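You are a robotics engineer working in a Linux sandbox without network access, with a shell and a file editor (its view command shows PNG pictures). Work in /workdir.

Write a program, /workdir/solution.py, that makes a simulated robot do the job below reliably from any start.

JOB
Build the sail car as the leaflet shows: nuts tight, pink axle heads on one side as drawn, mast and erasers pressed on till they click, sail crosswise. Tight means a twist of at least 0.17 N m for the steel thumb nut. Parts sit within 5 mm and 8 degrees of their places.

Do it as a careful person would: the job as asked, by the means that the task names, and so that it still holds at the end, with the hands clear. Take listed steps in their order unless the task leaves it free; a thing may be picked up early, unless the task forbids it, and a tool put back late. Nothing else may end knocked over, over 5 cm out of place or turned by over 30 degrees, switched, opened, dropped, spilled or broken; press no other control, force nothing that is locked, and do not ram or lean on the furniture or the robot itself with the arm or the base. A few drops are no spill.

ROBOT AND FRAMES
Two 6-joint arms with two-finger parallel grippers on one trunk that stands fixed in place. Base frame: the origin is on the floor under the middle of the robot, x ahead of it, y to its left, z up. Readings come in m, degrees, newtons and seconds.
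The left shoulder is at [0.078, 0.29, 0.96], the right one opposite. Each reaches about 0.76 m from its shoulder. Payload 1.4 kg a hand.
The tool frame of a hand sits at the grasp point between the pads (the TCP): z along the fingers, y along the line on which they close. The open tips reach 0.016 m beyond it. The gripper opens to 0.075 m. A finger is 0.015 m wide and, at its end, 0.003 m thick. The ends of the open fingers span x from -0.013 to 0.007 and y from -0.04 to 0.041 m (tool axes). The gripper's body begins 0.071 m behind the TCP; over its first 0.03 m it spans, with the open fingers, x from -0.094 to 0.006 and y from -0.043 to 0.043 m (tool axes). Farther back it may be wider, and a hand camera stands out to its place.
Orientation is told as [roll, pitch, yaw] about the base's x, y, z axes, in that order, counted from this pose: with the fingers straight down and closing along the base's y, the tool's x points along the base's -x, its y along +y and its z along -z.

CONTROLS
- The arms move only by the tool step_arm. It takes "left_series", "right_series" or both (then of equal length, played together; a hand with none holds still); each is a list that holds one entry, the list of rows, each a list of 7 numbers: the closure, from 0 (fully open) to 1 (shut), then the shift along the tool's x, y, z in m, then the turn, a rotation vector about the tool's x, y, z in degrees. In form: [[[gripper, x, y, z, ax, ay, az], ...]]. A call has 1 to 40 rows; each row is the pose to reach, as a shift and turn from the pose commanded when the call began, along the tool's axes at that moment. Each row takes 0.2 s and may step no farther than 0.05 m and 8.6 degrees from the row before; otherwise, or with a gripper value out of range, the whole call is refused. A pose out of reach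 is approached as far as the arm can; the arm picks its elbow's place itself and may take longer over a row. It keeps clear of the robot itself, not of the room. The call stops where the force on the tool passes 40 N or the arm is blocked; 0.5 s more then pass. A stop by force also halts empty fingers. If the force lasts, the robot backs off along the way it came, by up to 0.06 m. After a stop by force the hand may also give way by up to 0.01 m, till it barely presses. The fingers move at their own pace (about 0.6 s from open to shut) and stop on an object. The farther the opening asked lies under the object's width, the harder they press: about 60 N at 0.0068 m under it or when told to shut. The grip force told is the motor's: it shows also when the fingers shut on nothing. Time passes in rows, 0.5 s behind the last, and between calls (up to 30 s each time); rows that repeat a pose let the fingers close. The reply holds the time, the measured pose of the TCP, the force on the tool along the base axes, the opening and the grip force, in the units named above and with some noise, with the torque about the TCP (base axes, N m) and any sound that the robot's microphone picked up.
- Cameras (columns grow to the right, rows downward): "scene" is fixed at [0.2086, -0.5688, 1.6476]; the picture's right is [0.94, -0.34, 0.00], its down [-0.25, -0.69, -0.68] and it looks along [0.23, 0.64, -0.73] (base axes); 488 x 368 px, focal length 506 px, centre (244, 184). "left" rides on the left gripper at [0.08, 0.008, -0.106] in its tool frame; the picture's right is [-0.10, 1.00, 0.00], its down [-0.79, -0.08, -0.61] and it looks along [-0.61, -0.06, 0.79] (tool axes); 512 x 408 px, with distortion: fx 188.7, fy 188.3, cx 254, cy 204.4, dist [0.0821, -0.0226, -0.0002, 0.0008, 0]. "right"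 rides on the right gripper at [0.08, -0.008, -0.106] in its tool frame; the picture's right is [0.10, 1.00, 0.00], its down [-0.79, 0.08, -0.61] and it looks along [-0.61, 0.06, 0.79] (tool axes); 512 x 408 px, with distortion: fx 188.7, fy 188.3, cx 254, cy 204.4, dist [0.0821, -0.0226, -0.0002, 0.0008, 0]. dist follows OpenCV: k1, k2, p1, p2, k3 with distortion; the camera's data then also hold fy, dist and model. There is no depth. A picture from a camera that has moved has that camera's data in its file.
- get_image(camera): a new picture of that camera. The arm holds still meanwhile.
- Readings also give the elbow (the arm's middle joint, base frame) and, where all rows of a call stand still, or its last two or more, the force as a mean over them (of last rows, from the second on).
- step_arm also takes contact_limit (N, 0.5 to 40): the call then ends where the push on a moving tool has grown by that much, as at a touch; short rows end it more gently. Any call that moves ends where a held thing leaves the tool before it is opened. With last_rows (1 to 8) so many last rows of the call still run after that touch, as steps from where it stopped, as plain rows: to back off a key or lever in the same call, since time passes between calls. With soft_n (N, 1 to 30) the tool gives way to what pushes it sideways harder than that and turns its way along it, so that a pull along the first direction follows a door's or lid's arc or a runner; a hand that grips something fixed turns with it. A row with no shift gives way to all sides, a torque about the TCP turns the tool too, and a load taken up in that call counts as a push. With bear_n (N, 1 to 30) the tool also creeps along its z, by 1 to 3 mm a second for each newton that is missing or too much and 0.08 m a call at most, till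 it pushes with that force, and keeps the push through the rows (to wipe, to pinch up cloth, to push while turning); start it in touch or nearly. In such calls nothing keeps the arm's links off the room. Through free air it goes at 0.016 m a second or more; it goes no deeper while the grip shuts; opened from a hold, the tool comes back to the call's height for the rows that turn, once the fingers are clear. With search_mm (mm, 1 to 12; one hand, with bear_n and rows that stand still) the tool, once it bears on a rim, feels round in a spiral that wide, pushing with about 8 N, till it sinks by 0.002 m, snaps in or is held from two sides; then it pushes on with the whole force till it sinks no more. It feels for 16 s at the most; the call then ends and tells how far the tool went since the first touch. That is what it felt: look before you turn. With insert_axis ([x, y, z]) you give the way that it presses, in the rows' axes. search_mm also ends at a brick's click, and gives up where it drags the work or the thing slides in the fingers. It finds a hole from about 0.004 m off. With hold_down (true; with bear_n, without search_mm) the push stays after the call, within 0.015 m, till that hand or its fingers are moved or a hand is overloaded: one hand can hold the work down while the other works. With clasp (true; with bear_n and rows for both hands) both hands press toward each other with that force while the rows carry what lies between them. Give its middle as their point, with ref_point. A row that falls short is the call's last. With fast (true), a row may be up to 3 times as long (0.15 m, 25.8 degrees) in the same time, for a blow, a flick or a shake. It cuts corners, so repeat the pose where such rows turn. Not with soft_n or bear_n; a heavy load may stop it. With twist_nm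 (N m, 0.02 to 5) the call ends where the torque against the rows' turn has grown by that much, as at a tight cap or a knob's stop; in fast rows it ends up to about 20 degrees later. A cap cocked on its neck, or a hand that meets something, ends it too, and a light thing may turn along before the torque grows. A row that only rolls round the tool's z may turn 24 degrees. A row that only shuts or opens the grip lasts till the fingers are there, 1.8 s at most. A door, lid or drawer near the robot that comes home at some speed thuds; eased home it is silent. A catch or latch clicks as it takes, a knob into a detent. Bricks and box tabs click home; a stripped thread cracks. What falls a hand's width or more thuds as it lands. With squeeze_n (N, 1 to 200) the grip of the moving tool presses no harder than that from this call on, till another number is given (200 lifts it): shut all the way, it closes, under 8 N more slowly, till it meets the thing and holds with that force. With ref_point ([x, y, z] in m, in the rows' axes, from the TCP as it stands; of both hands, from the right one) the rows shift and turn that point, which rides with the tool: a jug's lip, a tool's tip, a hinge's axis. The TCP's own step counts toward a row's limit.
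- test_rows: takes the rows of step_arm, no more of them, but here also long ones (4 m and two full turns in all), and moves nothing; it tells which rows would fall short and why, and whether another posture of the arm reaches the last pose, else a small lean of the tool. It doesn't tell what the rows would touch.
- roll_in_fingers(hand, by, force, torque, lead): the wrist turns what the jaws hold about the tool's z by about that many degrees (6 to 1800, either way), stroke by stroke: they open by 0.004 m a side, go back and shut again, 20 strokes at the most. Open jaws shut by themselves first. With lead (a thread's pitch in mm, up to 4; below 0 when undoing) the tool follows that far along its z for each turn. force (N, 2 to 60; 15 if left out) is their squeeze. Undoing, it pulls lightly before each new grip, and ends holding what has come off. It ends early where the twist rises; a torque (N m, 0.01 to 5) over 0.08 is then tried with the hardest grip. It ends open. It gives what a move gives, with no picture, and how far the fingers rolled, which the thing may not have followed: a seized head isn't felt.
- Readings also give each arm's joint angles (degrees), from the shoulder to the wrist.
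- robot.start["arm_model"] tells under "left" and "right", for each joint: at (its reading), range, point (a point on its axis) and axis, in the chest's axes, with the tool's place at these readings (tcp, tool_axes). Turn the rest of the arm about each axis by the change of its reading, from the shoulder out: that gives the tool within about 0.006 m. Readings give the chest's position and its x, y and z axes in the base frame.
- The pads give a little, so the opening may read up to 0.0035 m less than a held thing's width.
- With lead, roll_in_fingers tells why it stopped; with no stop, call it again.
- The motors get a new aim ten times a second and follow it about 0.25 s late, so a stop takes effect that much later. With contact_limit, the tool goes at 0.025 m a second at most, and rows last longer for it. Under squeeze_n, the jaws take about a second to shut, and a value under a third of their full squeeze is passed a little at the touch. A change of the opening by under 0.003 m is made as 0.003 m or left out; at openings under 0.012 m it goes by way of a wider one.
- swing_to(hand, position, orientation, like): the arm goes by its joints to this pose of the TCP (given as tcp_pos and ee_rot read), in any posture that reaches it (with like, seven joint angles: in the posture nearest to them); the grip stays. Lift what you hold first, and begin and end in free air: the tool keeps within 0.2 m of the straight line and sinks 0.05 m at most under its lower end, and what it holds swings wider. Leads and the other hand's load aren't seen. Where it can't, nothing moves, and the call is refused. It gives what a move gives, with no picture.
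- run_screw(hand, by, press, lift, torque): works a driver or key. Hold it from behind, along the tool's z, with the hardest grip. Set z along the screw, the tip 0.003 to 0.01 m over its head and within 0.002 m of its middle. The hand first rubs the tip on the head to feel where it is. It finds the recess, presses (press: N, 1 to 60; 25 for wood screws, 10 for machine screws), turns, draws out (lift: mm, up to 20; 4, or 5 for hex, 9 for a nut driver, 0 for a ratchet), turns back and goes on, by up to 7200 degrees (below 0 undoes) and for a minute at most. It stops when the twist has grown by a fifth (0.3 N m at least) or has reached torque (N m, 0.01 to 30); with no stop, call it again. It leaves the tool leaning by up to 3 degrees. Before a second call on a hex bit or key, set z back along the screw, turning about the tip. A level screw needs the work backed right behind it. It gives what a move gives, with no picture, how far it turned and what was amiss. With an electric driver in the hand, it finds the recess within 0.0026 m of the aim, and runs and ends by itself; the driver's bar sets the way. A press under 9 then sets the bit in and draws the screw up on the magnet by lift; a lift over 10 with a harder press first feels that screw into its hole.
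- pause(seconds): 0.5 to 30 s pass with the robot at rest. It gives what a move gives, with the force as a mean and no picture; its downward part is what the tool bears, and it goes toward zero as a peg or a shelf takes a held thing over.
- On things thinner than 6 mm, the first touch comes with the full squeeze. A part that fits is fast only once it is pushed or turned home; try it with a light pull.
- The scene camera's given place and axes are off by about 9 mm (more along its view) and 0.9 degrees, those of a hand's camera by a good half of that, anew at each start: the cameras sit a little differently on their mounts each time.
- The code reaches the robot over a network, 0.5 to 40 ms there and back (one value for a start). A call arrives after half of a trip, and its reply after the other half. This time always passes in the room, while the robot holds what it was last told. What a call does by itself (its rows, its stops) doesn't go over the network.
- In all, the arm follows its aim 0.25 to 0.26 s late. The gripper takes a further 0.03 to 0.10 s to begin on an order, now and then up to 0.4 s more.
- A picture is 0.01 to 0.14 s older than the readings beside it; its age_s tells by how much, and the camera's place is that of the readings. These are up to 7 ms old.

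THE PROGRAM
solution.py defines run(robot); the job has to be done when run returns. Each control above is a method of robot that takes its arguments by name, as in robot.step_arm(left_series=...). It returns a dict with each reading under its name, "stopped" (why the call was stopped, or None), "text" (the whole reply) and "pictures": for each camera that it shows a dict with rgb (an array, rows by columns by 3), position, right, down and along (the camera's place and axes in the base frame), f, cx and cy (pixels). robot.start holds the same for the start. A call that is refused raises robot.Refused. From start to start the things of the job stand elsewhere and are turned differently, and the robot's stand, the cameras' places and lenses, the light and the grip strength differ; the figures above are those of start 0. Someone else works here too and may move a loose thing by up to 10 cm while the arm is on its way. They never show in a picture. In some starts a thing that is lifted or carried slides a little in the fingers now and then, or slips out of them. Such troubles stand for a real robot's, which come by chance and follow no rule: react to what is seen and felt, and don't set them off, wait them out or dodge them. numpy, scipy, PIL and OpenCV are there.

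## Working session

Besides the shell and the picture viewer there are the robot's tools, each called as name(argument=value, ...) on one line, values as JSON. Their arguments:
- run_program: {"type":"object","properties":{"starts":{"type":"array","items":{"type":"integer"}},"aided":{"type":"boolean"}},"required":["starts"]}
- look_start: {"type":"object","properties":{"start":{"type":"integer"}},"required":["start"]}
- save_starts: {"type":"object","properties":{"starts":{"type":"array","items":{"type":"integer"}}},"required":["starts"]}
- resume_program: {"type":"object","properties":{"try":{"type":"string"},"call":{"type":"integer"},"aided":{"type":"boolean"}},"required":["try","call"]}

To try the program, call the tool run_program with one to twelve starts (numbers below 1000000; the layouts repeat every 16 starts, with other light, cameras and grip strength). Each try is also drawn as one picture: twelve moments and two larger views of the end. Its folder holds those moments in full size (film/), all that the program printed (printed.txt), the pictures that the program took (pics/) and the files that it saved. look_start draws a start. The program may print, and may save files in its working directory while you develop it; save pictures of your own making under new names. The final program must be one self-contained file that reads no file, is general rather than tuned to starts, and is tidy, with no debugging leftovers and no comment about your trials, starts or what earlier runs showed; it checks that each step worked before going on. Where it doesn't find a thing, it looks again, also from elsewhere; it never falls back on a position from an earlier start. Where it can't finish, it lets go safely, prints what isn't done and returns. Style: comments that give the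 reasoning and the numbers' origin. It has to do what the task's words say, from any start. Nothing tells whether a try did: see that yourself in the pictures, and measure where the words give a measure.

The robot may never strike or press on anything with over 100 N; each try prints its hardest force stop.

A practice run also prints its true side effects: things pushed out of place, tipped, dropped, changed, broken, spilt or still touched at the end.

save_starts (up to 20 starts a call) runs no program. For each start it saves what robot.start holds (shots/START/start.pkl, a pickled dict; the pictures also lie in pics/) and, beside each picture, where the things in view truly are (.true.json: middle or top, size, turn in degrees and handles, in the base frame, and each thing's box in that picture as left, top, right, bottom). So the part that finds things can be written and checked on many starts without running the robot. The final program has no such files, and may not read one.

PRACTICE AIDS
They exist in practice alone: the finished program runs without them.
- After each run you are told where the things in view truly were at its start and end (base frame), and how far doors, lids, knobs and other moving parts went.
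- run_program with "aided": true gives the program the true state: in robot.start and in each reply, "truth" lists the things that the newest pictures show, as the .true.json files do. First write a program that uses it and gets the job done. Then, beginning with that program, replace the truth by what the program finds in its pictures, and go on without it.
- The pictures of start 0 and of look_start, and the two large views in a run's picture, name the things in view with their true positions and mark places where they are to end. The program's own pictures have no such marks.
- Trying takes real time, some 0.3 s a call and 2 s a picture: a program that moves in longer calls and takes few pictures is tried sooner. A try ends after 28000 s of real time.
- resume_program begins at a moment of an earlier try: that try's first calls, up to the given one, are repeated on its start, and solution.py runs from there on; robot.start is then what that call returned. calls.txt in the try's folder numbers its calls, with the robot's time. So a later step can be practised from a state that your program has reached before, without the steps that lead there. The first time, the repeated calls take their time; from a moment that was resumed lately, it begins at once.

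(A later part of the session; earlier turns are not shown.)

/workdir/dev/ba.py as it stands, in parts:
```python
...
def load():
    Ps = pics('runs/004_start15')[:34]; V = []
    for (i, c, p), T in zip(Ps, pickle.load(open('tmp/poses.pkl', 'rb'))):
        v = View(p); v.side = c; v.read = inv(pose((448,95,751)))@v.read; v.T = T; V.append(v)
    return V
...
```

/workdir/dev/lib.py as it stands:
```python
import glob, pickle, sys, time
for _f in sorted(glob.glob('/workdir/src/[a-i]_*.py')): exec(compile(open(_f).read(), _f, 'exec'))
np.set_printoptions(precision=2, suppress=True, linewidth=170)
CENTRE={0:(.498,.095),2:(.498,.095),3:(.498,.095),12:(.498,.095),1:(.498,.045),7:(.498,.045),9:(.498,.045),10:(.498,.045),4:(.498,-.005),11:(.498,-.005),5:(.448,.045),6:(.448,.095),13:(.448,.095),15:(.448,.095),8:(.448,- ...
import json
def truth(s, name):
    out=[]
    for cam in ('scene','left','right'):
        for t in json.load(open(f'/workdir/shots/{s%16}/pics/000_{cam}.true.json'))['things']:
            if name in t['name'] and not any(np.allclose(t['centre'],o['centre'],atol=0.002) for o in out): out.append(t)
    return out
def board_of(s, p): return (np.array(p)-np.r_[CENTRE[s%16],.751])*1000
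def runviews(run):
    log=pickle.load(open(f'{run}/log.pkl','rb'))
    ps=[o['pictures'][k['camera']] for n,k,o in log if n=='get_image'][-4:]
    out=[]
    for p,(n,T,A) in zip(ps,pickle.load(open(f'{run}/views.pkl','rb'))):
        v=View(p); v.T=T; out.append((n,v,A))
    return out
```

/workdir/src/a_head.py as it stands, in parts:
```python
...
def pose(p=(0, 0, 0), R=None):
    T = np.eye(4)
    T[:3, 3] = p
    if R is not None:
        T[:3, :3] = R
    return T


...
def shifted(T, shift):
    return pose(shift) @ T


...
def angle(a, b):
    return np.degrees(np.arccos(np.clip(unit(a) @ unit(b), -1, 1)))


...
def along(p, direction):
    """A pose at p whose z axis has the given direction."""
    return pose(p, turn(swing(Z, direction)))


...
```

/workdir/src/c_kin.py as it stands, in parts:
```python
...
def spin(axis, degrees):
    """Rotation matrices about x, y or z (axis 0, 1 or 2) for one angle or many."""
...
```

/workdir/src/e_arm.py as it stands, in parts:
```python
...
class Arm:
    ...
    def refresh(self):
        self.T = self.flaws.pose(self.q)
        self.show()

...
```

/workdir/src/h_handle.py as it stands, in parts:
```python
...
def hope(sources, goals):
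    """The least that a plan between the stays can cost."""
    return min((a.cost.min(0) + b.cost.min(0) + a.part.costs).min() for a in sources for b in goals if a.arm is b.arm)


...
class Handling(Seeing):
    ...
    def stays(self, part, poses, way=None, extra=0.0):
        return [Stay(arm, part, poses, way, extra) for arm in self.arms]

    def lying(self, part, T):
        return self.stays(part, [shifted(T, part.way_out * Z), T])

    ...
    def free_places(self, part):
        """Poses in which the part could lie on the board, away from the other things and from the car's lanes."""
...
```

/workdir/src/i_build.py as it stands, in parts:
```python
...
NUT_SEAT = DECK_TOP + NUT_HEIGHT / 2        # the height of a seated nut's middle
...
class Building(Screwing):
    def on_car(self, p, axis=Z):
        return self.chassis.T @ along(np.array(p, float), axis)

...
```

```bash
cd /workdir
awk '/STEP/,0' runs/014_start16/dbg.txt | cut -c1-220 | head -42
```

```text
#13 t24 c13 === STEP 12 mast
#13 t24 c13 TAKE mast left cost 7.1 z src [ 0.81 -0.3  -0.5 ] dst [ 0.81 -0.3  -0.5 ] at [102.5   0.   16. ] g [-3.4  0.  81.1] q [ 22.  38. 104. -25.  94.   3.]
#15 t28 c13 L6 l 0.79 n1035 x[-1.2  3.4  0.2 -0.3  0.1  0.3] | mast 0.77 n151 x[-0.6  0.2  0.1  0.  -0.1  0. ] p[ 119.5 -169.7    0.1] z[0. 0. 1.]
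#16 t30 c13   home True [-0.9  0.3 -0.2] [-0.1 -0.1  0. ]
#20 t33 c13   home False [ 0.5 -0.2  0.9] [-0.1 -0.1 -0.1]
#21 t34 c13   grip left 0 40 gap 9.5
#24 t38 c14 L7 l 0.80 n903 x[ 0.8 -1.7  0.6  0.1  0.2  0. ] | mast 0.70 n101 x[-0.9  0.  -0.3 -0.1 -1.3  0.2] p[105.3  -1.6  38.2] z[-0.02  0.    1.  ] | chassis 0.78 n242 x[ 0.   0.1  0.   0.   0.  -0.1] p[-0.1  0.1  0.
#25 t40 c14   home True [0.2 0.1 1.4] [-0.3  0.1  0.2]
#26 t41 c14   short l 14.6 [ 1.3 -1.9 14.6] [-0.1 -0.3  0. ] lag [ 0.   0.8  0.3 -0.8  0.  -0.4] gap 9.4
#28 t42 c14 L8 l 0.81 n963 x[ 0.7  0.   0.2  0.  -0.1  0. ] | mast 0.69 n96 x[ 0.3  0.  -0.2  0.   0.8  0. ] p[100.8   1.5  31.4] z[ 0.02 -0.01  1.  ]
#32 t46 c14   home False [ 1.3 -0.6  2.1] [ 0.1  0.2 -0.3]
#33 t47 c14   short l 15.8 [ 4.7 -2.2 15.8] [-0.2 -0.9 -0.1] lag [0.  0.6 0.4 0.  0.2 0.3] gap 9.4
#35 t49 c14 L9 l 0.81 n961 x[0.8 0.  0.3 0.  0.1 0. ] | mast 0.76 n109 x[-0.1  0.  -0.1  0.  -0.3 -0.1] p[102.2   1.5  32.2] z[0. 0. 1.]
#37 t50 c14   home True [-0.3 -0.4  0.1] [-0.1  0.1 -0.1]
#38 t52 c14   short l 15.8 [ 4.6 -0.8 15.8] [-0.3 -0.9 -0.1] lag [0.2 0.7 0.2 0.  0.4 0. ] gap 9.4
#40 t53 c14 L10 l 0.81 n929 x[ 0.   1.8  0.2 -0.1 -0.1 -0.1] | mast 0.66 n101 x[-0.2 -0.1  0.   0.  -1.  -0.1] p[104.6   1.3  33.7] z[-0.01  0.    1.  ]
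#44 t56 c15   home False [-0.7  0.2  0. ] [-0.1 -0.4  0.1]
#45 t58 c15   short l 14.3 [ 1.9 -0.5 14.3] [-0.2 -0.5 -0.1] lag [ 0.1  0.8 -0.5 -0.1 -0.1 -0.1] gap 9.4
#47 t59 c15 L11 l 0.82 n962 x[ 0.2  0.9 -0.2  0.  -0.1  0. ] | mast 0.72 n96 x[ 0.3  0.  -0.2  0.   0.8  0. ] p[100.9   1.9  31.9] z[ 0.02 -0.01  1.  ]
#51 t62 c15   home False [-0.8  0.6 -0.1] [ 0.3  0.7 -0.1]
#52 t64 c15   short l 14.1 [ 1.2 -0.8 14.1] [-0.1 -0.2 -0.1] lag [ 0.   0.7  0.3 -0.8  0.2  0. ] gap 9.4
#54 t65 c15 L12 l 0.81 n962 x[ 0.3  1.3  0.  -0.2 -0.1 -0.1] | mast 0.75 n108 x[ 0.   0.  -0.1  0.   0.2 -0.1] p[101.5   1.2  32.4] z[0.01 0.   1.  ]
#56 t67 c15   home True [-0.2  0.4 -0.1] [ 0.1  0.4 -0.1]
#57 t69 c15   short l 15.9 [ 4.6 -2.1 15.9] [-0.5 -1.1 -0.1] lag [0.2 0.7 0.  0.4 0.4 0. ] gap 9.4
#59 t70 c15 L13 l 0.80 n960 x[-0.2 -0.6 -0.2  0.  -0.1  0. ] | mast 0.78 n106 x[ 0.1  0.  -0.1  0.   0.3  0. ] p[100.8   1.6  32.8] z[0.01 0.   1.  ]
#61 t72 c15   home True [ 0.  -0.1 -0.2] [ 0.4  0.4 -0.1]
#62 t73 c15   short l 15.5 [ 4.3  0.3 15.5] [-0.3 -0.9  0.1] lag [0.1 0.7 0.2 0.1 0.  0.2] gap 9.4
#64 t75 c15 L14 l 0.80 n948 x[ 0.1  0.8  0.  -0.1 -0.1  0. ] | mast 0.76 n108 x[ 0.1  0.  -0.1  0.   0.1  0. ] p[102.9   1.6  32.3] z[0. 0. 1.]
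#65 t76 c15   home True [-0.4  0.  -1. ] [ 0.2  0.3 -0.1]
#66 t77 c15   short l 15.6 [ 5.5 -1.  15.6] [-0.3 -1.   0.1] lag [ 0.   0.7  0.1  0.2 -0.1  0.1] gap 9.4
#68 t78 c16 L15 l 0.80 n944 x[ 0.1 -0.7  0.   0.   0.   0. ] | mast 0.71 n102 x[ 0.1  0.  -0.1  0.   0.2  0. ] p[100.6   2.4  33.3] z[0. 0. 1.]
#68 t78 c16   home True [ 0.1  0.4 -1.1] [0.2 0.2 0.1]
#69 t80 c16   short l 13.6 [ 0.3  1.6 13.6] [-0.1 -0.4 -0.2] lag [ 0.   0.6  0.2 -0.5 -0.1  0.1] gap 9.4
#71 t82 c16 L16 l 0.80 n946 x[ 0.1  1.4 -0.1  0.   0.   0. ] | mast 0.72 n111 x[ 0.1  0.  -0.1  0.   0.   0. ] p[102.3   2.5  32.2] z[0. 0. 1.]
#72 t82 c16   home True [ 0.3  0.3 -0.4] [0.2 0.1 0.1]
#73 t84 c16   short l 15.5 [ 4.7 -0.9 15.5] [-0.3 -0.9 -0.1] lag [ 0.1  0.6  0.2  0.1 -0.1  0.1] gap 9.4
#75 t86 c16 L17 l 0.79 n938 x[-0.3  1.7 -0.1 -0.1 -0.1  0. ] | mast 0.76 n109 x[ 0.4  0.  -0.1  0.   1.   0. ] p[101.6   0.1  32.6] z[ 0.01 -0.01  1.  ]
#79 t89 c16   home False [-0.1 -0.8  1.1] [0.1 0.7 0.1]
#80 t90 c16   short l 15.2 [ 3.2 -1.6 15.2] [ 0.  -0.7  0. ] lag [ 0.1  0.6  0.3 -0.3 -0.2  0. ] gap 9.4
#82 t92 c16 L18 l 0.80 n914 x[-0.2  0.2 -0.2 -0.1  0.   0. ] | mast 0.76 n116 x[ 0.1  0.  -0.1  0.   0.3  0. ] p[102.8  -1.5  32.6] z[0.01 0.   1.  ]
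#86 t95 c16   home False [ 1.4 -1.3  2.1] [-0.1 -0.1 -0.1]
#87 t96 c16   short l 15.3 [ 3.5 -3.2 15.3] [-0.2 -0.7  0. ] lag [ 0.   0.8  0.1 -0.1  0.   0. ] gap 9.4
```

```bash
cd /workdir && cat >> dev/lib.py <<'E'
def load_cp(path, cls=None):
    st = pickle.load(open('/workdir/' + path, 'rb'))
    class R:
        class Refused(Exception): pass
        start = st['start']
    c = (cls or Building)(R()); c.chassis.T = st['chassis']
    for p, d in zip(c.parts, st['parts']): p.__dict__.update(d)
    for a, d in zip(c.arms, st['arms']):
        a.flaws.__dict__.update(d.pop('flaws')); n = d.pop('load'); a.__dict__.update(d)
        a.load = None if n is None else c.parts[n]; a.refresh()
    return c
E
cat > dev/t11.py <<'E'
exec(open('/workdir/dev/lib.py').read())
c = load_cp('runs/014_start29/cp_0.pkl')
nut = min(c.nuts, key=lambda n: n.p[0]); print(nut.p, nut.axis, c.left.flaws.x[:12])
seat = c.on_car((-28, 0, NUT_SEAT + 6))
goals = c.stays(nut, [shifted(seat, 13 * Z), seat])
sources = c.lying(nut, nut.T)
for s in sources + goals:
    m = s.cost.min(0) + nut.costs
    print(s.arm.name, [(int(np.round(angle(nut.grasps[g][:3, 2], -Z))), round(m[g], 1)) for g in range(len(m)) if m[g] < 100 and g < len(m) // 2][::3])
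for cost, T in c.free_places(nut):
    rests = c.lying(nut, T)
    print('%.1f' % cost, T[:3, 3], T[:3, 2], '%.1f %.1f' % (hope(sources, rests), hope(rests, goals)))
E
timeout 300 python dev/t11.py
```

```text
[-180.81   24.24   -3.96] [-0. -0. -1.] [-0.15 -0.69  0.86  0.1   0.15 -1.79  0.    0.05 -0.    0.65  1.06 -0.05]
left [(180, np.float64(2.1)), (170, np.float64(3.0))]
right [(180, np.float64(2.3)), (170, np.float64(3.0))]
left [(60, np.float64(5.0)), (55, np.float64(2.7)), (50, np.float64(2.7)), (45, np.float64(2.6)), (40, np.float64(2.5)), (35, np.float64(2.4)), (30, np.float64(2.4)), (25, np.float64(2.3)), (20, np.float64(2.2)), (15, np.float64(2.2)), (10, np.float64(2.2)), (5, np.float64(2.1))]
right [(60, np.float64(5.5)), (55, np.float64(3.1)), (50, np.float64(3.0)), (45, np.float64(3.0)), (40, np.float64(3.0)), (35, np.float64(3.0)), (30, np.float64(3.2)), (25, np.float64(3.7)), (20, np.float64(4.5)), (15, np.float64(5.7))]
0.3 [-130.   60.    7.] [0. 0. 1.] inf 0.1
0.8 [-120. -120.    7.] [0. 0. 1.] inf 0.1
0.9 [-10. 100.   7.] [0. 0. 1.] inf 0.1
0.3 [-130.   60.    7.] [ 0.  0. -1.] 2.2 inf
0.8 [-120. -120.    7.] [ 0.  0. -1.] 2.2 inf
0.9 [-10. 100.   7.] [ 0.  0. -1.] 2.2 inf
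0.3 [-130.    60.    11.7] [1. 0. 0.] inf 0.1
0.7 [-100.  -100.    11.7] [1. 0. 0.] inf 2.6
0.9 [-10.  100.   11.7] [1. 0. 0.] inf inf
0.3 [-130.    60.    11.7] [0.87 0.5  0.  ] inf 0.1
0.8 [-120.  -120.    11.7] [0.87 0.5  0.  ] inf 0.3
0.9 [-10.   90.   11.7] [0.87 0.5  0.  ] inf 2.1
0.3 [-130.    60.    11.7] [0.5  0.87 0.  ] inf 0.3
0.8 [-110.  -120.    11.7] [0.5  0.87 0.  ] inf 0.5
0.9 [-10.   90.   11.7] [0.5  0.87 0.  ] inf 0.3
0.3 [-130.    50.    11.7] [0. 1. 0.] inf 0.6
0.8 [-120.  -120.    11.7] [0. 1. 0.] inf 0.9
0.9 [-10.   90.   11.7] [0. 1. 0.] inf 0.5
0.3 [-130.    50.    11.7] [-0.5   0.87  0.  ] inf 0.9
0.8 [-110.  -110.    11.7] [-0.5   0.87  0.  ] inf 0.3
0.9 [-10.  100.   11.7] [-0.5   0.87  0.  ] inf 1.0
0.3 [-130.    50.    11.7] [-0.87  0.5   0.  ] inf 0.9
0.7 [-100.  -100.    11.7] [-0.87  0.5   0.  ] inf 0.5
0.9 [-10.  100.   11.7] [-0.87  0.5   0.  ] inf 0.6
0.3 [-130.    50.    11.7] [-1.  0.  0.] inf 0.9
0.7 [-100.  -100.    11.7] [-1.  0.  0.] inf 1.0
0.9 [-10.  100.   11.7] [-1.  0.  0.] inf 0.6
0.3 [-130.    60.    11.7] [-0.87 -0.5   0.  ] inf 0.5
0.8 [-100.  -110.    11.7] [-0.87 -0.5   0.  ] inf 0.4
0.9 [-10.   90.   11.7] [-0.87 -0.5   0.  ] inf 1.0
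0.3 [-130.    60.    11.7] [-0.5  -0.87  0.  ] inf 0.3
0.8 [-120.  -120.    11.7] [-0.5  -0.87  0.  ] inf 0.7
0.9 [-10.   90.   11.7] [-0.5  -0.87  0.  ] inf 0.4
0.3 [-130.    60.    11.7] [-0. -1.  0.] inf 0.1
0.8 [-110.  -110.    11.7] [-0. -1.  0.] inf 1.5
0.9 [-10.  100.   11.7] [-0. -1.  0.] inf 0.2
0.3 [-130.    50.    11.7] [ 0.5  -0.87  0.  ] inf 0.1
0.8 [-110.  -110.    11.7] [ 0.5  -0.87  0.  ] inf 0.5
0.9 [-10.  100.   11.7] [ 0.5  -0.87  0.  ] inf 2.2
0.3 [-130.    50.    11.7] [ 0.87 -0.5   0.  ] inf 0.4
0.8 [-110.  -110.    11.7] [ 0.87 -0.5   0.  ] inf 0.6
0.9 [-10.  100.   11.7] [ 0.87 -0.5   0.  ] inf inf
```

```bash
cd /workdir && cat > dev/t11.py <<'E'
exec(open('/workdir/dev/lib.py').read())
c = load_cp('runs/014_start29/cp_0.pkl')
nut = min(c.nuts, key=lambda n: n.p[0])
P = np.repeat(np.arange(-180, 180, 5), 3); D = np.tile([2, 4, 6], 72)
def show(name, stays):
    for s in stays:
        m = s.cost.min(0) + nut.costs
        print(name, s.arm.name, ' '.join('%d:%.0f' % (p, m[P == p].min()) for p in np.unique(P) if m[P == p].min() < 100))
show('table', c.lying(nut, nut.T))
for p in ((-130, 60), (-10, 100), (-120, -120), (50, 120)):
    show('down %s' % (p,), c.lying(nut, along((*p, 7), -Z)))
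    for yaw in (0, 60, 90, 120, 270):
        show('  side %d' % yaw, c.lying(nut, pose((*p, 0), spin(2, yaw)) @ nut.rests[2])[:1 + (p[1] < 0)][-1:])
E
timeout 300 python dev/t11.py | cut -c1-250
```

```text
table left -180:2 -175:2 -170:3 -165:4 -160:5 160:5 165:4 170:3 175:2
table right -180:2 -175:3 -170:3 -165:4 -160:5 160:5 165:4 170:3 175:3
down (-130, 60) left -180:2 -175:2 -170:3 -165:4 -160:5 160:5 165:4 170:3 175:2
down (-130, 60) right -180:6 -165:5 -160:5 160:6 165:5 170:5 175:5
  side 0 left 55:2 60:1 65:0 70:0 75:0 80:0 85:0 90:0 95:0 100:0 105:0 110:0 115:0 120:0 125:0 130:0 135:0 140:1 145:2
  side 60 left -130:2 -125:1 -120:0 -115:0 -110:0 -105:0 -100:0 -95:0 -90:0 -85:0 -80:0 -75:0 -70:0 -65:1 -60:1 -55:2 -50:3 -45:5 50:5 55:1 60:0 65:0 70:0 75:0 80:0 85:0 90:0 95:0 100:0 105:0 110:0 115:1 120:1 125:2 130:3 135:6
  side 90 left -130:4 -125:0 -120:0 -115:0 -110:0 -105:0 -100:0 -95:0 -90:0 -85:0 -80:0 -75:0 -70:0 -65:0 -60:0 -55:0 -50:1 -45:1 -40:1 -35:5 50:4 55:1 60:1 65:1 70:1 75:1 80:1 85:2 90:2 95:4 100:5
  side 120 left -125:2 -120:0 -115:0 -110:0 -105:0 -100:0 -95:0 -90:0 -85:0 -80:0 -75:0 -70:0 -65:0 -60:0 -55:0 -50:0 -45:0 -40:1 -35:2
  side 270 left -130:4 -125:1 -120:1 -115:1 -110:1 -105:1 -100:1 -95:2 -90:3 -85:4 -80:5 50:4 55:0 60:0 65:0 70:0 75:0 80:0 85:0 90:0 95:0 100:0 105:0 110:0 115:0 120:0 125:0 130:1 135:1 140:1 145:5
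down (-10, 100) left -180:2 -175:2 -170:3 -165:4 -160:5 160:5 165:4 170:3 175:2
down (-10, 100) right 
  side 0 left 75:2 80:0 85:0 90:0 95:0 100:0 105:0 110:0 115:0 120:0 125:0 130:0 135:0 140:0 145:0
  side 60 left -130:5 -125:1 -120:0 -115:0 -110:0 -105:0 -100:0 -95:0 -90:0 -85:0 -80:1 -75:1 -70:2 -65:2 -60:4 50:6 55:1 60:0 65:0 70:0 75:0 80:0 85:0 90:0 95:0 100:0 105:0 110:0 115:0 120:0 125:1 130:1 135:1 140:1 145:5
  side 90 left -130:6 -125:1 -120:0 -115:0 -110:0 -105:0 -100:0 -95:0 -90:0 -85:0 -80:0 -75:0 -70:0 -65:0 -60:0 -55:1 -50:1 -45:1 -40:1 -35:5 50:5 55:1 60:1 65:0 70:0 75:0 80:0 85:0 90:0 95:1 100:1 105:2 110:2 115:4
  side 120 left -120:5 -115:2 -110:1 -105:0 -100:0 -95:0 -90:0 -85:0 -80:0 -75:0 -70:0 -65:0 -60:0 -55:0 -50:0 -45:0 -40:1 -35:5
  side 270 left -130:5 -125:1 -120:1 -115:0 -110:0 -105:0 -100:0 -95:0 -90:1 -85:1 -80:1 -75:2 -70:3 -65:4 50:6 55:1 60:0 65:0 70:0 75:0 80:0 85:0 90:0 95:0 100:0 105:0 110:0 115:0 120:0 125:1 130:1 135:1 140:1 145:5
down (-120, -120) left -180:2 -175:2 -170:3 -165:4 -160:5 160:5 165:4 170:3 175:2
down (-120, -120) right -180:2 -175:2 -170:3 -165:4 -160:5 160:5 165:4 170:3 175:2
  side 0 right 65:5 70:2 75:1 80:0 85:0 90:0 95:0 100:0 105:0 110:0 115:0 120:0 125:0 130:0 135:0 140:0 145:1
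  side 60 right 75:3 80:1 85:0 90:0 95:0 100:0 105:0 110:0 115:0 120:0 125:0 130:0 135:0 140:0 145:0
  side 90 right 60:7 65:3 70:1 75:1 80:0 85:0 90:0 95:0 100:0 105:0 110:0 115:0 120:0 125:0 130:0 135:1 140:1 145:5
  side 120 right -130:5 -125:1 -120:0 -115:0 -110:0 -105:0 -100:0 -95:0 -90:0 -85:0 -80:1 -75:1 -70:1 -65:2 -60:3 50:4 55:1 60:0 65:0 70:0 75:0 80:0 85:0 90:0 95:0 100:0 105:0 110:0 115:0 120:1 125:1 130:1 135:1 140:1 145:6
  side 270 right -120:6 -115:3 -110:1 -105:0 -100:0 -95:0 -90:0 -85:0 -80:0 -75:0 -70:0 -65:0 -60:0 -55:0 -50:0 -45:1 -40:1 -35:5
down (50, 120) left -180:2 -175:2 -170:3 -165:4 -160:5 160:5 165:4 170:3 175:3
down (50, 120) right 
  side 0 left 85:2 90:0 95:0 100:0 105:0 110:0 115:0 120:0 125:0 130:0 135:0 140:0 145:4
  side 60 left -130:5 -125:1 -120:1 -115:1 -110:0 -105:0 -100:0 -95:0 -90:1 -85:1 -80:1 -75:2 -70:3 55:6 60:2 65:2 70:1 75:0 80:0 85:0 90:0 95:0 100:0 105:0 110:0 115:0 120:0 125:1 130:1 135:1 140:1 145:5
  side 90 left -125:4 -120:1 -115:0 -110:0 -105:0 -100:0 -95:0 -90:0 -85:0 -80:0 -75:0 -70:0 -65:0 -60:1 -55:1 -50:1 -45:1 -40:1 -35:5 50:5 55:1 60:1 65:0 70:0 75:0 80:0 85:0 90:0 95:0 100:1 105:1 110:1 115:2 120:3
  side 120 left -115:6 -110:4 -105:1 -100:1 -95:0 -90:0 -85:0 -80:0 -75:0 -70:0 -65:0 -60:0 -55:0 -50:0 -45:1 -40:1 -35:5
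  side 270 left -130:5 -125:1 -120:1 -115:0 -110:0 -105:0 -100:0 -95:0 -90:0 -85:0 -80:1 -75:1 -70:1 -65:2 -60:3 55:4 60:2 65:1 70:0 75:0 80:0 85:0 90:0 95:0 100:0 105:0 110:0 115:0 120:1 125:1 130:1 135:1 140:1 145:5
```

```bash
cd /workdir && python - <<'E'
import cv2
ims=[cv2.imread('runs/014_start20/look%03dl.jpg'%n)[300:480,420:640] for n in (9,10,11)]
cv2.imwrite('tmp/v.png',cv2.resize(cv2.hconcat(ims),None,fx=2.5,fy=2.5,interpolation=cv2.INTER_CUBIC))
E
timeout 60 python - <<'E'
import pickle
log=pickle.load(open('/workdir/runs/014_start20/log.pkl','rb'))
for i in range(42,52): print(i, log[i][0], log[i][2].get('left_finger_gap'), log[i][2].get('left_grasp_force'))
E
```

```text
42 step_arm 0.0244 0.0
43 step_arm 0.0244 0.1
44 step_arm 0.0116 22.4
45 step_arm 0.0116 22.6
46 step_arm 0.0116 21.7
47 get_image None None
48 step_arm 0.0116 22.6
49 step_arm 0.0116 22.3
50 step_arm 0.0343 0.0
51 step_arm 0.0343 0.0
```

View /workdir/tmp/v.png

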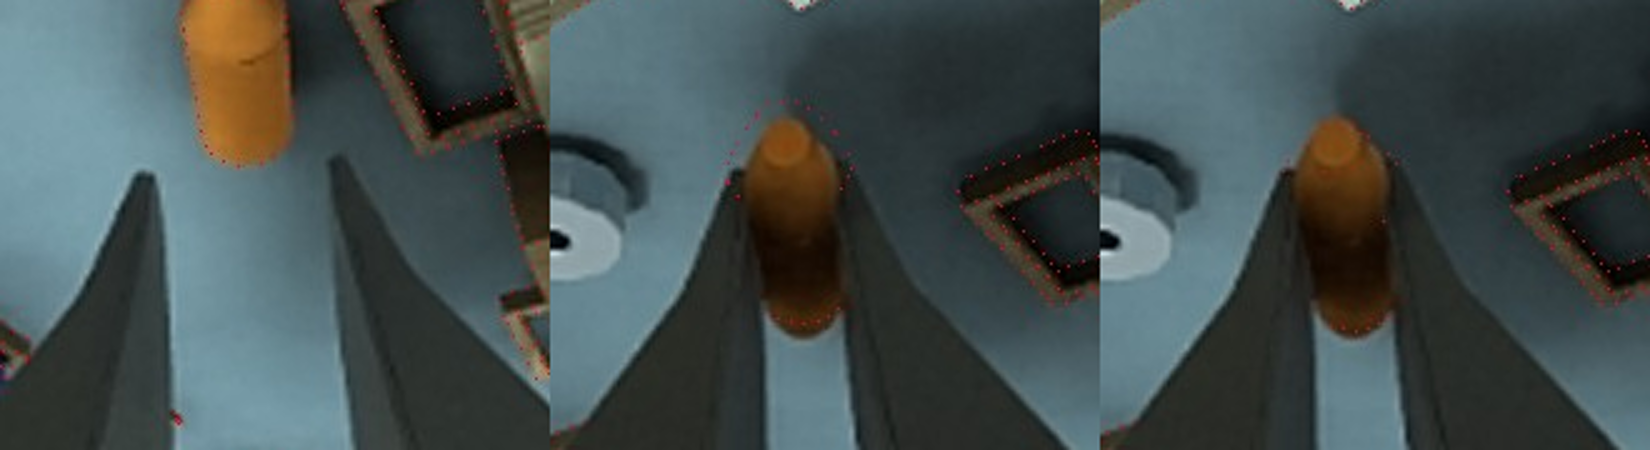

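```bash
cd /workdir && cat src/b_vision.py
```

```text
# ---------------------------------------------------------------------------------------------
# Seeing: things are built of convex solids, and their edges are fitted to a picture's edges.
# ---------------------------------------------------------------------------------------------

STEP = 1.0          # mm between the points laid on a solid's edges
SPACING = 2.5       # px between those of them that are used in a picture
GAMMA = 2.2         # pixel values go with this root of the light
BEYOND = np.array([150.0, 160, 160])    # walls, floor and leaflet are all light and greyish
STEEL = ((170, 180, 190), (100, 110, 120))      # it mirrors the room, so it may as well look dark or white


class Hull:
    """A convex solid with flat faces. paint is its colour on top and at the sides."""

    def __init__(self, corners, paint, seen=True):
        self.corners, self.paint, self.seen = np.array(corners, float), paint, seen
        self.middle = self.corners.mean(0)
        self.reach = np.linalg.norm(self.corners - self.middle, axis=1).max()
        self.hull = ConvexHull(self.corners)
        self.planes = np.unique(self.hull.equations.round(7), axis=0)

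    def edges(self):
        """Rows of: point, tangent, the normals of the two faces, running number."""
        rows, hull = [], self.hull
        for i, face in enumerate(hull.simplices):
            for k, j in enumerate(hull.neighbors[i]):
                n1, n2 = hull.equations[i, :3], hull.equations[j, :3]
                if j > i and n1 @ n2 < 0.99999:
                    a, b = self.corners[np.delete(face, k)]
                    n = max(1, round(np.linalg.norm(b - a) / STEP))
                    points = a + np.outer((np.arange(n) + 0.5) / n, b - a)
                    rows.append(np.c_[points, np.tile(np.r_[unit(b - a), n1, n2], (n, 1)), np.arange(n) - n // 2])
        return np.vstack(rows)

    def outline(self, eye):
        return np.zeros((0, 13))

    def wire(self):
        """Points on the edges, for telling how near other things come."""
        rows = self.edges()
        return np.vstack([self.corners, rows[rows[:, 12] % (4 if self.reach < 100 else 12) == 0, :3]])

    def cast(self, eye, rays):
        """How far each ray goes till it enters the solid, and the normal there."""
        rate = rays @ self.planes[:, :3].T
        rate[np.abs(rate) < 1e-12] = 1e-12
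        t = -(self.planes[:, :3] @ eye + self.planes[:, 3]) / rate
        entering = np.where(rate < 0, t, -np.inf)
        face, enter = entering.argmax(1), entering.max(1)
        hit = (enter > 0) & (enter < np.where(rate > 0, t, np.inf).min(1))
        return np.where(hit, enter, np.inf), self.planes[face, :3]

    def distance(self, points):
        return (points @ self.planes[:, :3].T + self.planes[:, 3]).max(1)


class Round:
    """A cylinder or cone from a to b with the radii r0 and r1."""

    def __init__(self, a, b, r0, r1, paint, seen=True):
        a, b = np.array(a, float), np.array(b, float)
        self.frame, self.length = along(a, b - a), np.linalg.norm(b - a)
        self.r0, self.slope, self.paint, self.seen = r0, (r1 - r0) / self.length, paint, seen
        self.middle, self.reach = (a + b) / 2, np.hypot(self.length / 2, max(r0, r1))

    def _rows(self, around, height, tangent, cap):
        out = np.c_[np.cos(around), np.sin(around), 0 * around]
        side = unit(out - self.slope * Z)
        points = out * (self.r0 + self.slope * height)[:, None] + np.outer(height, Z)
        R = self.frame[:3, :3].T
        other = np.tile(cap * Z, (len(out), 1)) if cap else -side
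        return np.c_[apply(self.frame, points), unit(tangent(out)) @ R, side @ R, other @ R,
                     np.arange(len(out)) - len(out) // 2]

    def edges(self):
        rows = []
        for height, cap in ((0, -1), (self.length, 1)):
            n = max(8, round(2 * np.pi * (self.r0 + self.slope * height) / STEP))
            rows.append(self._rows(np.arange(n) * 2 * np.pi / n, np.full(n, height), lambda o: np.cross(Z, o), cap))
        return np.vstack(rows)

    def outline(self, eye):
        """The two lines where the side turns away from the eye."""
        x, y, z = apply(inv(self.frame), eye)
        cosine = (self.r0 + self.slope * z) / max(np.hypot(x, y), 1e-9)
        n = round(self.length / STEP)
        if abs(cosine) >= 1 or n < 2:
            return np.zeros((0, 13))
        height = (np.arange(n) + 0.5) / n * self.length
        return np.vstack([self._rows(np.full(n, np.arctan2(y, x) + s * np.arccos(cosine)), height,
                                     lambda o: Z + self.slope * o, 0) for s in (-1, 1)])

    def wire(self):
        """Rings of points, for telling how near other things come."""
        around = np.linspace(0, 2 * np.pi, 8 if self.r0 < 9 else 16, endpoint=False)
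        heights = np.linspace(0, self.length, 2 + int(self.length / max(8, self.r0)))
        return apply(self.frame, [[(self.r0 + self.slope * h) * np.cos(a), (self.r0 + self.slope * h) * np.sin(a), h]
                                  for h in heights for a in around])

    def cast(self, eye, rays):
        o, d, k = apply(inv(self.frame), eye), rays @ self.frame[:3, :3], self.slope
        r = self.r0 + k * o[2]
        a = d[:, 0] ** 2 + d[:, 1] ** 2 - (k * d[:, 2]) ** 2
        b = d[:, 0] * o[0] + d[:, 1] * o[1] - k * r * d[:, 2]
        with np.errstate(all='ignore'):
            t = (-b - np.sqrt(b * b - a * (o[0] ** 2 + o[1] ** 2 - r * r))) / a
            height = o[2] + t * d[:, 2]
            t = np.where((t > 0) & (height >= 0) & (height <= self.length), t, np.inf)
            level = np.where(d[:, 2] > 0, 0, self.length)
            tc = (level - o[2]) / d[:, 2]
            cap = (tc > 0) & (tc < t) & (np.hypot(o[0] + tc * d[:, 0], o[1] + tc * d[:, 1]) <= self.r0 + k * level)
        t = np.where(cap, tc, t)
        side = unit(unit((o + d * np.minimum(t, 1e6)[:, None]) * [1, 1, 0]) - k * Z)
        return t, np.where(cap[:, None], -np.sign(d[:, 2:]) * Z, side) @ self.frame[:3, :3].T

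    def distance(self, points):
        x, y, z = apply(inv(self.frame), points).T
        return np.maximum(np.hypot(x, y) - self.r0 - self.slope * np.clip(z, 0, self.length),
                          np.maximum(-z, z - self.length))


def box(x, y, z, paint, seen=True):
    return Hull(list(itertools.product(x, y, z)), paint, seen)


def rod(z0, z1, r0, r1, paint, at=(0, 0), seen=True):
    return Round((*at, z0), (*at, z1), r0, r1, paint, seen)


class Thing:
    """Solids that move as one, and their pose T in the board's frame."""

    def __init__(self, name, solids, T=None):
        self.name, self.solids, self.T = name, solids, np.eye(4) if T is None else T
        self.middles = np.array([s.middle for s in solids])
        self.reaches = np.array([s.reach for s in solids])
        frames = [s.wire() for s in solids]
        self.wire = np.vstack(frames)
        self.lows, self.highs = np.array([f.min(0) for f in frames]), np.array([f.max(0) for f in frames])
        self.low, self.high = self.lows.min(0), self.highs.max(0)
        self.middle, self.reach = (self.low + self.high) / 2, np.linalg.norm(self.high - self.low) / 2
        self._edges = None

    @property
    def p(self):
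        return self.T[:3, 3]

    @property
    def axis(self):
        return self.T[:3, 2]

    def at(self, height):
        return self.p + height * self.axis

    def edges(self, eye):
        """The edge points that face the eye, in the thing's own frame, each with its solid's number."""
        def numbered(rows_of):
            rows = [(rows_of(s), i) for i, s in enumerate(self.solids) if s.seen]
            return np.vstack([np.zeros((0, 14))] + [np.c_[r, np.full(len(r), i)] for r, i in rows])
        if self._edges is None:
            self._edges = numbered(lambda s: s.edges())
        eye, E = apply(inv(self.T), eye), self._edges
        sight = eye - E[:, :3]
        facing = ((sight * E[:, 6:9]).sum(1) > 0) | ((sight * E[:, 9:12]).sum(1) > 0)
        return np.vstack([E[facing], numbered(lambda s: s.outline(eye))])

    @property
    def centre(self):
        return apply(self.T, self.middle)

    def distance(self, points, within):
        """The least distance of the points from the thing (below 0 inside it), capped at `within`."""
        points = (points - self.p) @ self.T[:3, :3]
        points = points[((points > self.low - within) & (points < self.high + within)).all(1)]
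        if not len(points):
            return within
        near = ((self.lows < points.max(0) + within) & (self.highs > points.min(0) - within)).all(1)
        return min([within] + [self.solids[i].distance(points).min() for i in np.flatnonzero(near)])


def clearance(these, those, within):
    """The least gap between two groups of things, capped at `within`. Convex solids can only meet with an edge."""
    centres, reaches = np.array([b.centre for b in those]).reshape(-1, 3), np.array([b.reach for b in those])
    gap = within
    for a in these:
        wire = apply(a.T, a.wire)
        for i in np.flatnonzero(np.linalg.norm(centres - a.centre, axis=1) < reaches + a.reach + within):
            b = those[i]
            gap = min(gap, b.distance(wire, within), a.distance(apply(b.T, b.wire), within))
            if gap < -3:
                return gap
    return gap


def render(things, eye, rays, skip=None):
    """For each unit ray: the distance to the first solid, its colour, and the thing's number."""
    far, colour, owner = np.full(len(rays), np.inf), np.tile(BEYOND, (len(rays), 1)), np.full(len(rays), -1)
    for n, thing in enumerate(things):
        o, d = apply(inv(thing.T), eye), rays @ thing.T[:3, :3]
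        to = thing.middles - o
        square = (to * to).sum(1) - thing.reaches ** 2
        near = (to @ d.T) > np.where(square > 0, np.sqrt(np.abs(square)), -np.inf)[:, None]
        if skip is not None:
            own = np.flatnonzero(skip[0] == n)
            near[skip[1][own], own] = False
        for k in np.flatnonzero(near.any(1)):
            i = np.flatnonzero(near[k])
            t, normal = thing.solids[k].cast(o, d[i])
            first = t < far[i]
            i = i[first]
            top, side = np.array(thing.solids[k].paint, float)
            up = np.clip(normal[first] @ thing.T[2, :3], -0.4, 1)
            far[i], colour[i], owner[i] = t[first], side * (top / side) ** up[:, None], n
    return far, colour, owner


def tone(rgb):
    """Logarithmic colours: their differences hardly depend on the light or the colour cast."""
    return np.log(rgb + 18.0)


def weigh(step):
    """Shadows change brightness, not hue: so brightness counts less in a colour step."""
    return step - 0.55 * step.mean(-1, keepdims=True)


class View:
    """A picture and the pose T of its camera (x right, y down, z along the view)."""

    def __init__(self, picture):
        self.rgb = np.asarray(picture['rgb'], np.float32)[..., :3]
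        self.size = np.array(self.rgb.shape[1::-1])
        self.f = np.array([picture['f'], picture.get('fy', picture['f'])], float)
        self.centre = np.array([picture['cx'], picture['cy']]) - 0.5     # pixel (0, 0) spans 0 to 1
        self.lens = np.r_[picture.get('dist', np.zeros(5)), np.zeros(5)][:5]
        u, _, v = np.linalg.svd(np.c_[picture['right'], picture['down'], picture['along']])
        self.T = pose(1000 * np.asarray(picture['position']), u @ v)
        self.light = cv2.GaussianBlur((self.rgb / 255) ** GAMMA, (0, 0), 0.7)
        self.known_slopes = {}

    def slopes(self, blur):
        """Each pixel's colour steps to the right and downward, in the picture blurred by so many px."""
        if blur not in self.known_slopes:
            tones = weigh(tone(cv2.GaussianBlur(self.rgb, (0, 0), blur)))
            self.known_slopes[blur] = np.dstack(np.gradient(tones, axis=(1, 0))).reshape(-1, 6) * np.float32(2.5 * blur)
        return self.known_slopes[blur]

    def pixels(self, points):
        """Pixels of points given in the camera's frame; far outside the picture if they aren't in view."""
        xy = points[..., :2] / np.maximum(points[..., 2:], 1e-6)
        r2 = (xy * xy).sum(-1)
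        outside, r2 = r2 > 3.2, np.minimum(r2, 3.2)
        k1, k2, p1, p2, k3 = self.lens
        x, y = xy[..., 0], xy[..., 1]
        gain = 1 + r2 * (k1 + r2 * (k2 + r2 * k3))
        xy = np.stack([x * gain + 2 * p1 * x * y + p2 * (r2 + 2 * x * x),
                       y * gain + 2 * p2 * x * y + p1 * (r2 + 2 * y * y)], -1)
        return np.where(outside[..., None], -1e4, xy * self.f + self.centre)

    def project(self, points):
        return self.pixels(apply(inv(self.T), points))

    def rays(self, pixels):
        K = np.array([[self.f[0], 0, self.centre[0]], [0, self.f[1], self.centre[1]], [0, 0, 1]])
        xy = cv2.undistortPoints(np.asarray(pixels, float).reshape(-1, 1, 2), K, self.lens)[:, 0]
        return unit(np.c_[xy, np.ones(len(xy))]) @ self.T[:3, :3].T

    def inside(self, pixels, margin=3):
        return np.all((pixels >= margin) & (pixels <= self.size - 1 - margin), axis=-1)

    def sample(self, pixels, image=None):
        """The light (or another image) at a table (rows by columns by 2) of pixels."""
        return cv2.remap(self.light if image is None else image, pixels.astype(np.float32), None,
                         cv2.INTER_CUBIC, borderMode=cv2.BORDER_REPLICATE)


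def edges_of(view, things, wanted, spacing=SPACING):
    """The edges of `wanted` that the view should show, with all `things` in the way or behind them."""
    eye, rows = view.T[:3, 3], [np.zeros((0, 9))]
    for n, thing in enumerate(things):
        if thing in wanted:
            E = thing.edges(eye)
            points, tangents = apply(thing.T, E[:, :3]), E[:, 3:6] @ thing.T[:3, :3].T
            px = view.project(points)
            run = view.project(points + 0.1 * STEP * tangents) - px
            stride = np.maximum(1, np.round(0.1 * spacing / np.maximum(np.linalg.norm(run, axis=1), 1e-3)))
            keep = view.inside(px) & (E[:, 12] % stride == 0) & (stride < 4 * spacing)
            rows.append(np.c_[points, px, unit(run[:, ::-1] * [1, -1]), np.full(len(E), n), E[:, 13]][keep])
    rows = np.vstack(rows)
    if len(rows):
        sight = rows[:, :3] - eye
        far = render(things, eye, unit(sight), rows[:, 7:].T.astype(int))[0]
        rows = rows[far > np.linalg.norm(sight, axis=1) - 0.3]
    step, plain = np.zeros((0, 3)), np.zeros(0)
    if len(rows):
        across = rows[:, None, 3:5] + np.array([-2.4, -0.5, 0.5, 2.4])[:, None] * rows[:, None, 5:7]
        steps = weigh(np.diff(tone(render(things, eye, view.rays(across))[1]).reshape(-1, 4, 3), axis=1))
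        step, sizes = steps[:, 1], np.linalg.norm(steps, axis=2)
        # An edge with another one close beside it is blurred into it and so counts less.
        plain = 1 / (1 + (3 * (sizes[:, 0] + sizes[:, 2]) / np.maximum(sizes[:, 1], 1e-3)) ** 2)
    shiny = np.array([things[n].solids[k].paint is STEEL for n, k in rows[:, 7:].astype(int)], bool)
    keep = np.linalg.norm(step, axis=1) > 0.12
    step[shiny] = 0
    rows = rows[keep]
    return Edges(view, rows[:, :3], rows[:, 5:7], step[keep], plain[keep], rows[:, 7].astype(int))


class Edges:
    """Points on edges, with the edge's normal in the picture and the colour step along it (0: any step)."""

    def __init__(self, view, points, normal, step, plain, source=None):
        self.view, self.points, self.normal, self.step, self.plain = view, points, normal, step, plain
        self.source, self.shiny = source, ~step.any(1)
        self.size = np.where(self.shiny, 0.5, np.linalg.norm(step, axis=1))

    def __len__(self):
        return len(self.points)

    def every(self, n):
        return Edges(self.view, self.points[::n], self.normal[::n], self.step[::n], self.plain[::n], self.source[::n])

    def search(self, px, reach):
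        """Looks across each edge within `reach` px: the best place, and how well it fits (0 to 1)."""
        s = np.arange(-reach - 1.5, reach + 1.51, 0.5)
        line = px[:, None] + s[:, None] * self.normal[:, None]
        side = (self.normal[:, ::-1] * [1, -1])[:, None]
        colours = np.maximum(sum(self.view.sample(line + k * side) for k in (-1, 0, 1)) / 3, 0)
        tones = tone(255 * colours ** (1 / GAMMA))
        step = weigh(tones[:, 4:] - tones[:, :-4])
        strength = np.linalg.norm(step, axis=2)
        match = np.where(self.shiny[:, None], strength, (step * unit(self.step)[:, None]).sum(2))
        likeness = np.clip(match / np.maximum(strength, 1e-6), 0, 1)
        fit = np.clip(match / (0.3 * self.size[:, None] + 0.03), 0, 1) * likeness ** 2
        i = np.arange(len(px))
        peaks = (match[:, 1:-1] >= match[:, :-2]) & (match[:, 1:-1] > match[:, 2:])
        best = (peaks * fit[:, 1:-1] * np.exp(-0.5 * (s[3:-3] / reach) ** 2) * (2 + np.tanh(match[:, 1:-1]))).argmax(1) + 1
        # The lens blurs light, not tones: so the place of a step in brightness is taken from the light.
        # A step in hue is better taken from the tones, where the shading of round things hardly shifts it.
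        light = colours[:, 4:] - colours[:, :-4]
        light = (light * unit(light[i, best])[:, None]).sum(2)
        hue = step - step.mean(2, keepdims=True)
        hued = np.sqrt(3) * self.step.std(1) > np.maximum(0.93 * self.size, 0.3)
        slope = np.where(hued[:, None], (hue * unit(hue[i, best])[:, None]).sum(2), light)
        top = best
        for _ in range(3):
            top = np.clip(top + np.stack([slope[i, top + k] for k in (-1, 0, 1)]).argmax(0) - 1, 1, slope.shape[1] - 2)
        a, b, c = slope[i, top - 1], slope[i, top], slope[i, top + 1]
        fine = 0.5 * (a - c) / np.minimum(a - 2 * b + c, -1e-9)
        good = peaks[i, best - 1] & (np.abs(fine) <= 0.6) & self.view.inside(px)
        return px + (s[top + 2] + 0.5 * np.clip(fine, -1, 1))[:, None] * self.normal, fit[i, best] * good

    def agreement(self, px, blur):
        """For many guesses of the points' pixels (guesses by points by 2): how well the picture agrees."""
        slopes, normal, scores = self.view.slopes(blur), self.normal[self.shiny], []
        wanted = ((self.normal[:, :, None] * unit(self.step)[:, None]).reshape(-1, 6)).astype(np.float32)
        for part in np.array_split(px, max(1, px.size // 400000)):
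            at = np.clip(np.rint(part).astype(int), 0, self.view.size - 1)
            found = slopes[at[..., 1] * self.view.size[0] + at[..., 0]]
            match, steel = np.einsum('gpk,pk->gp', found, wanted), found[:, self.shiny]
            match[:, self.shiny] = np.linalg.norm(steel[..., :3] * normal[:, :1] + steel[..., 3:] * normal[:, 1:], axis=2)
            likeness = np.clip(match / (np.sqrt(np.einsum('gpk,gpk->gp', found, found)) + 1e-6), 0, 1)
            fit = np.clip(match / (0.5 * self.size + 0.05), 0, 1) * likeness ** (2 + 4 * self.shiny)
            scores.append((fit * self.view.inside(part, 0)).mean(1))
        return np.concatenate(scores)


def settle(pixels_of, sets, information, reaches, start=None):
    """
    Fits a few numbers to edges. pixels_of(numbers) gives the pixels of each set's points; `information`
    (an inverse covariance) holds the numbers near 0. Returns them, their covariance, and for each point
    whether its edge was found where the fit puts it.
    """
    n = len(information)
    x = np.zeros(n) if start is None else np.array(start, float)
    normal, plain = np.vstack([e.normal for e in sets]), np.concatenate([e.plain for e in sets])
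    for reach in reaches:
        px = pixels_of(x)
        found, fit = (np.concatenate(a) for a in zip(*[e.search(p, reach) for e, p in zip(sets, px)]))
        px = np.vstack(px)
        J = np.stack([((np.vstack(pixels_of(x + 0.01 * d)) - px) * normal).sum(1) / 0.01 for d in np.eye(n)], 1)
        fit = fit * (np.abs(J).max(1) < 1e3)
        gap, dx = ((found - px) * normal).sum(1), np.zeros(n)
        for scale in np.geomspace(reach / 1.5, max(0.45, reach / 6), 6):
            # Neighbouring points err alike, so each counts as if it were good to 1 px only.
            weight = fit * (0.15 + 0.85 * plain) / (1 + ((gap - J @ dx) / scale) ** 2) ** (1 if reach > 3 else 1.5)
            H = J.T @ (J * weight[:, None]) + information
            dx = np.linalg.solve(H, J.T @ (gap * weight) - information @ x)
        x = x + dx
    return x, np.linalg.inv(H), (fit > 0.3) & (np.abs(gap - J @ dx) < 1.0)


def guess(sets, pixels_of, doubt):
    """
    A rough start for settle: draws many shifts and turns from the covariance `doubt`, keeps those that
    agree best with the pictures, and draws again round them. pixels_of(shifts, rotations) gives the pixels.
    """
    random, middle = np.random.default_rng(0), np.zeros(6)
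    for _ in range(4):
        draws = random.multivariate_normal(middle, 1.5 * doubt, 700, method='eigh')
        draws[0] = middle
        pixels = pixels_of(draws[:, :3], Rotation.from_rotvec(draws[:, 3:], degrees=True).as_matrix())
        spread = max(np.median(np.linalg.norm(px[:50] - px[0], axis=2)) for px in pixels)
        if spread < 1.5:
            break
        blur = 4 if spread > 12 else 2.5 if spread > 5 else 1.5
        best = np.argsort(-sum(len(e) * e.agreement(px, blur) for e, px in zip(sets, pixels)))[:8]
        middle, doubt = draws[best[0]], 0.5 * np.cov(draws[best].T) + 0.06 * doubt
    return middle


class Fit:
    """
    Moves cameras and loose things till the things' edges lie on those in the pictures. `loose` gives for
    each view or thing that may move a frame and the covariance of its shift and turn in that frame.
    `riders` tells which things move along with which view. Only the `wanted` things' edges are used.
    """

    def __init__(self, views, things, wanted, loose, riders):
        self.views, self.things, self.wanted, self.loose, self.riders = views, things, wanted, loose, riders
        self.movers = list(loose)
        self.homes = {m: m.T for m in self.movers + list(riders)}
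        self.x = np.zeros(6 * len(loose))
        for mover in self.movers:
            self.roughly(mover)
        information = block_diag(*[np.linalg.inv(doubt) for _, doubt in loose.values()])
        for spacing, reaches in ((5, (5, 3)), (SPACING, (3, 2, 1.5))):
            self.sets = [edges_of(view, things, wanted, spacing) for view in views]
            self.sets = [e for e in self.sets if len(e)]
            self.doubts, self.hits = np.linalg.inv(information), np.zeros(0, bool)
            if self.sets:
                self.x, self.doubts, self.hits = settle(self.projector(), self.sets, information, reaches, self.x)
            self.move(self.x)

    def block(self, mover):
        return slice(6 * self.movers.index(mover), 6 * self.movers.index(mover) + 6)

    def move(self, x):
        steps = {m: frame @ nudge(x[self.block(m)]) @ inv(frame) for m, (frame, _) in self.loose.items()}
        for m, home in self.homes.items():
            m.T = steps.get(self.riders.get(m), np.eye(4)) @ steps.get(m, np.eye(4)) @ home

    def projector(self):
        groups = [[(thing, e.source == n, apply(inv(thing.T), e.points[e.source == n]))
                   for n, thing in enumerate(self.things) if thing in self.homes and (e.source == n).any()]
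                  for e in self.sets]

        def pixels_of(x):
            self.move(x)
            pixels = []
            for edges, group in zip(self.sets, groups):
                points = edges.points.copy()
                for thing, own, local in group:
                    points[own] = apply(thing.T, local)
                pixels.append(edges.view.project(points))
            return pixels
        return pixels_of

    def roughly(self, mover):
        """Searches for one mover alone, where it may be farther off than settle reaches."""
        frame, doubt = self.loose[mover]
        if np.sqrt(np.trace(doubt[:3, :3])) + 2 * np.sqrt(np.trace(doubt[3:, 3:])) < 4.5:
            return
        camera = mover in self.views
        if camera:
            sets = [edges_of(mover, self.things, [t for t in self.wanted if t not in self.riders], 9)]
        else:
            sets = [edges_of(view, self.things, [mover], 4) for view in self.views]
        sets = [e.every(1 + len(e) // 200) for e in sets if len(e) > 5]
        frame = mover.T @ inv(self.homes[mover]) @ frame

        def pixels_of(shifts, turns):
            local = [apply(inv(frame), e.points) for e in sets]
            moved = [(p - shifts[:, None]) @ turns if camera else p @ turns.swapaxes(1, 2) + shifts[:, None] for p in local]
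            return [e.view.project(apply(frame, p)) for e, p in zip(sets, moved)]
        if sets:
            self.x[self.block(mover)] = guess(sets, pixels_of, doubt)
            self.move(self.x)

    def doubt(self, mover):
        return self.doubts[self.block(mover), self.block(mover)]

    def weights(self, things, view=None):
        numbers = [n for n, thing in enumerate(self.things) if thing in things]
        return np.concatenate([[]] + [e.plain * np.isin(e.source, numbers) * (view in (None, e.view)) for e in self.sets])

    def share(self, things, view=None):
        """Which share of these things' edges was found; a handful of points counts for little."""
        weights = self.weights(things, view)
        return float(weights @ self.hits / (weights.sum() + 3))
```

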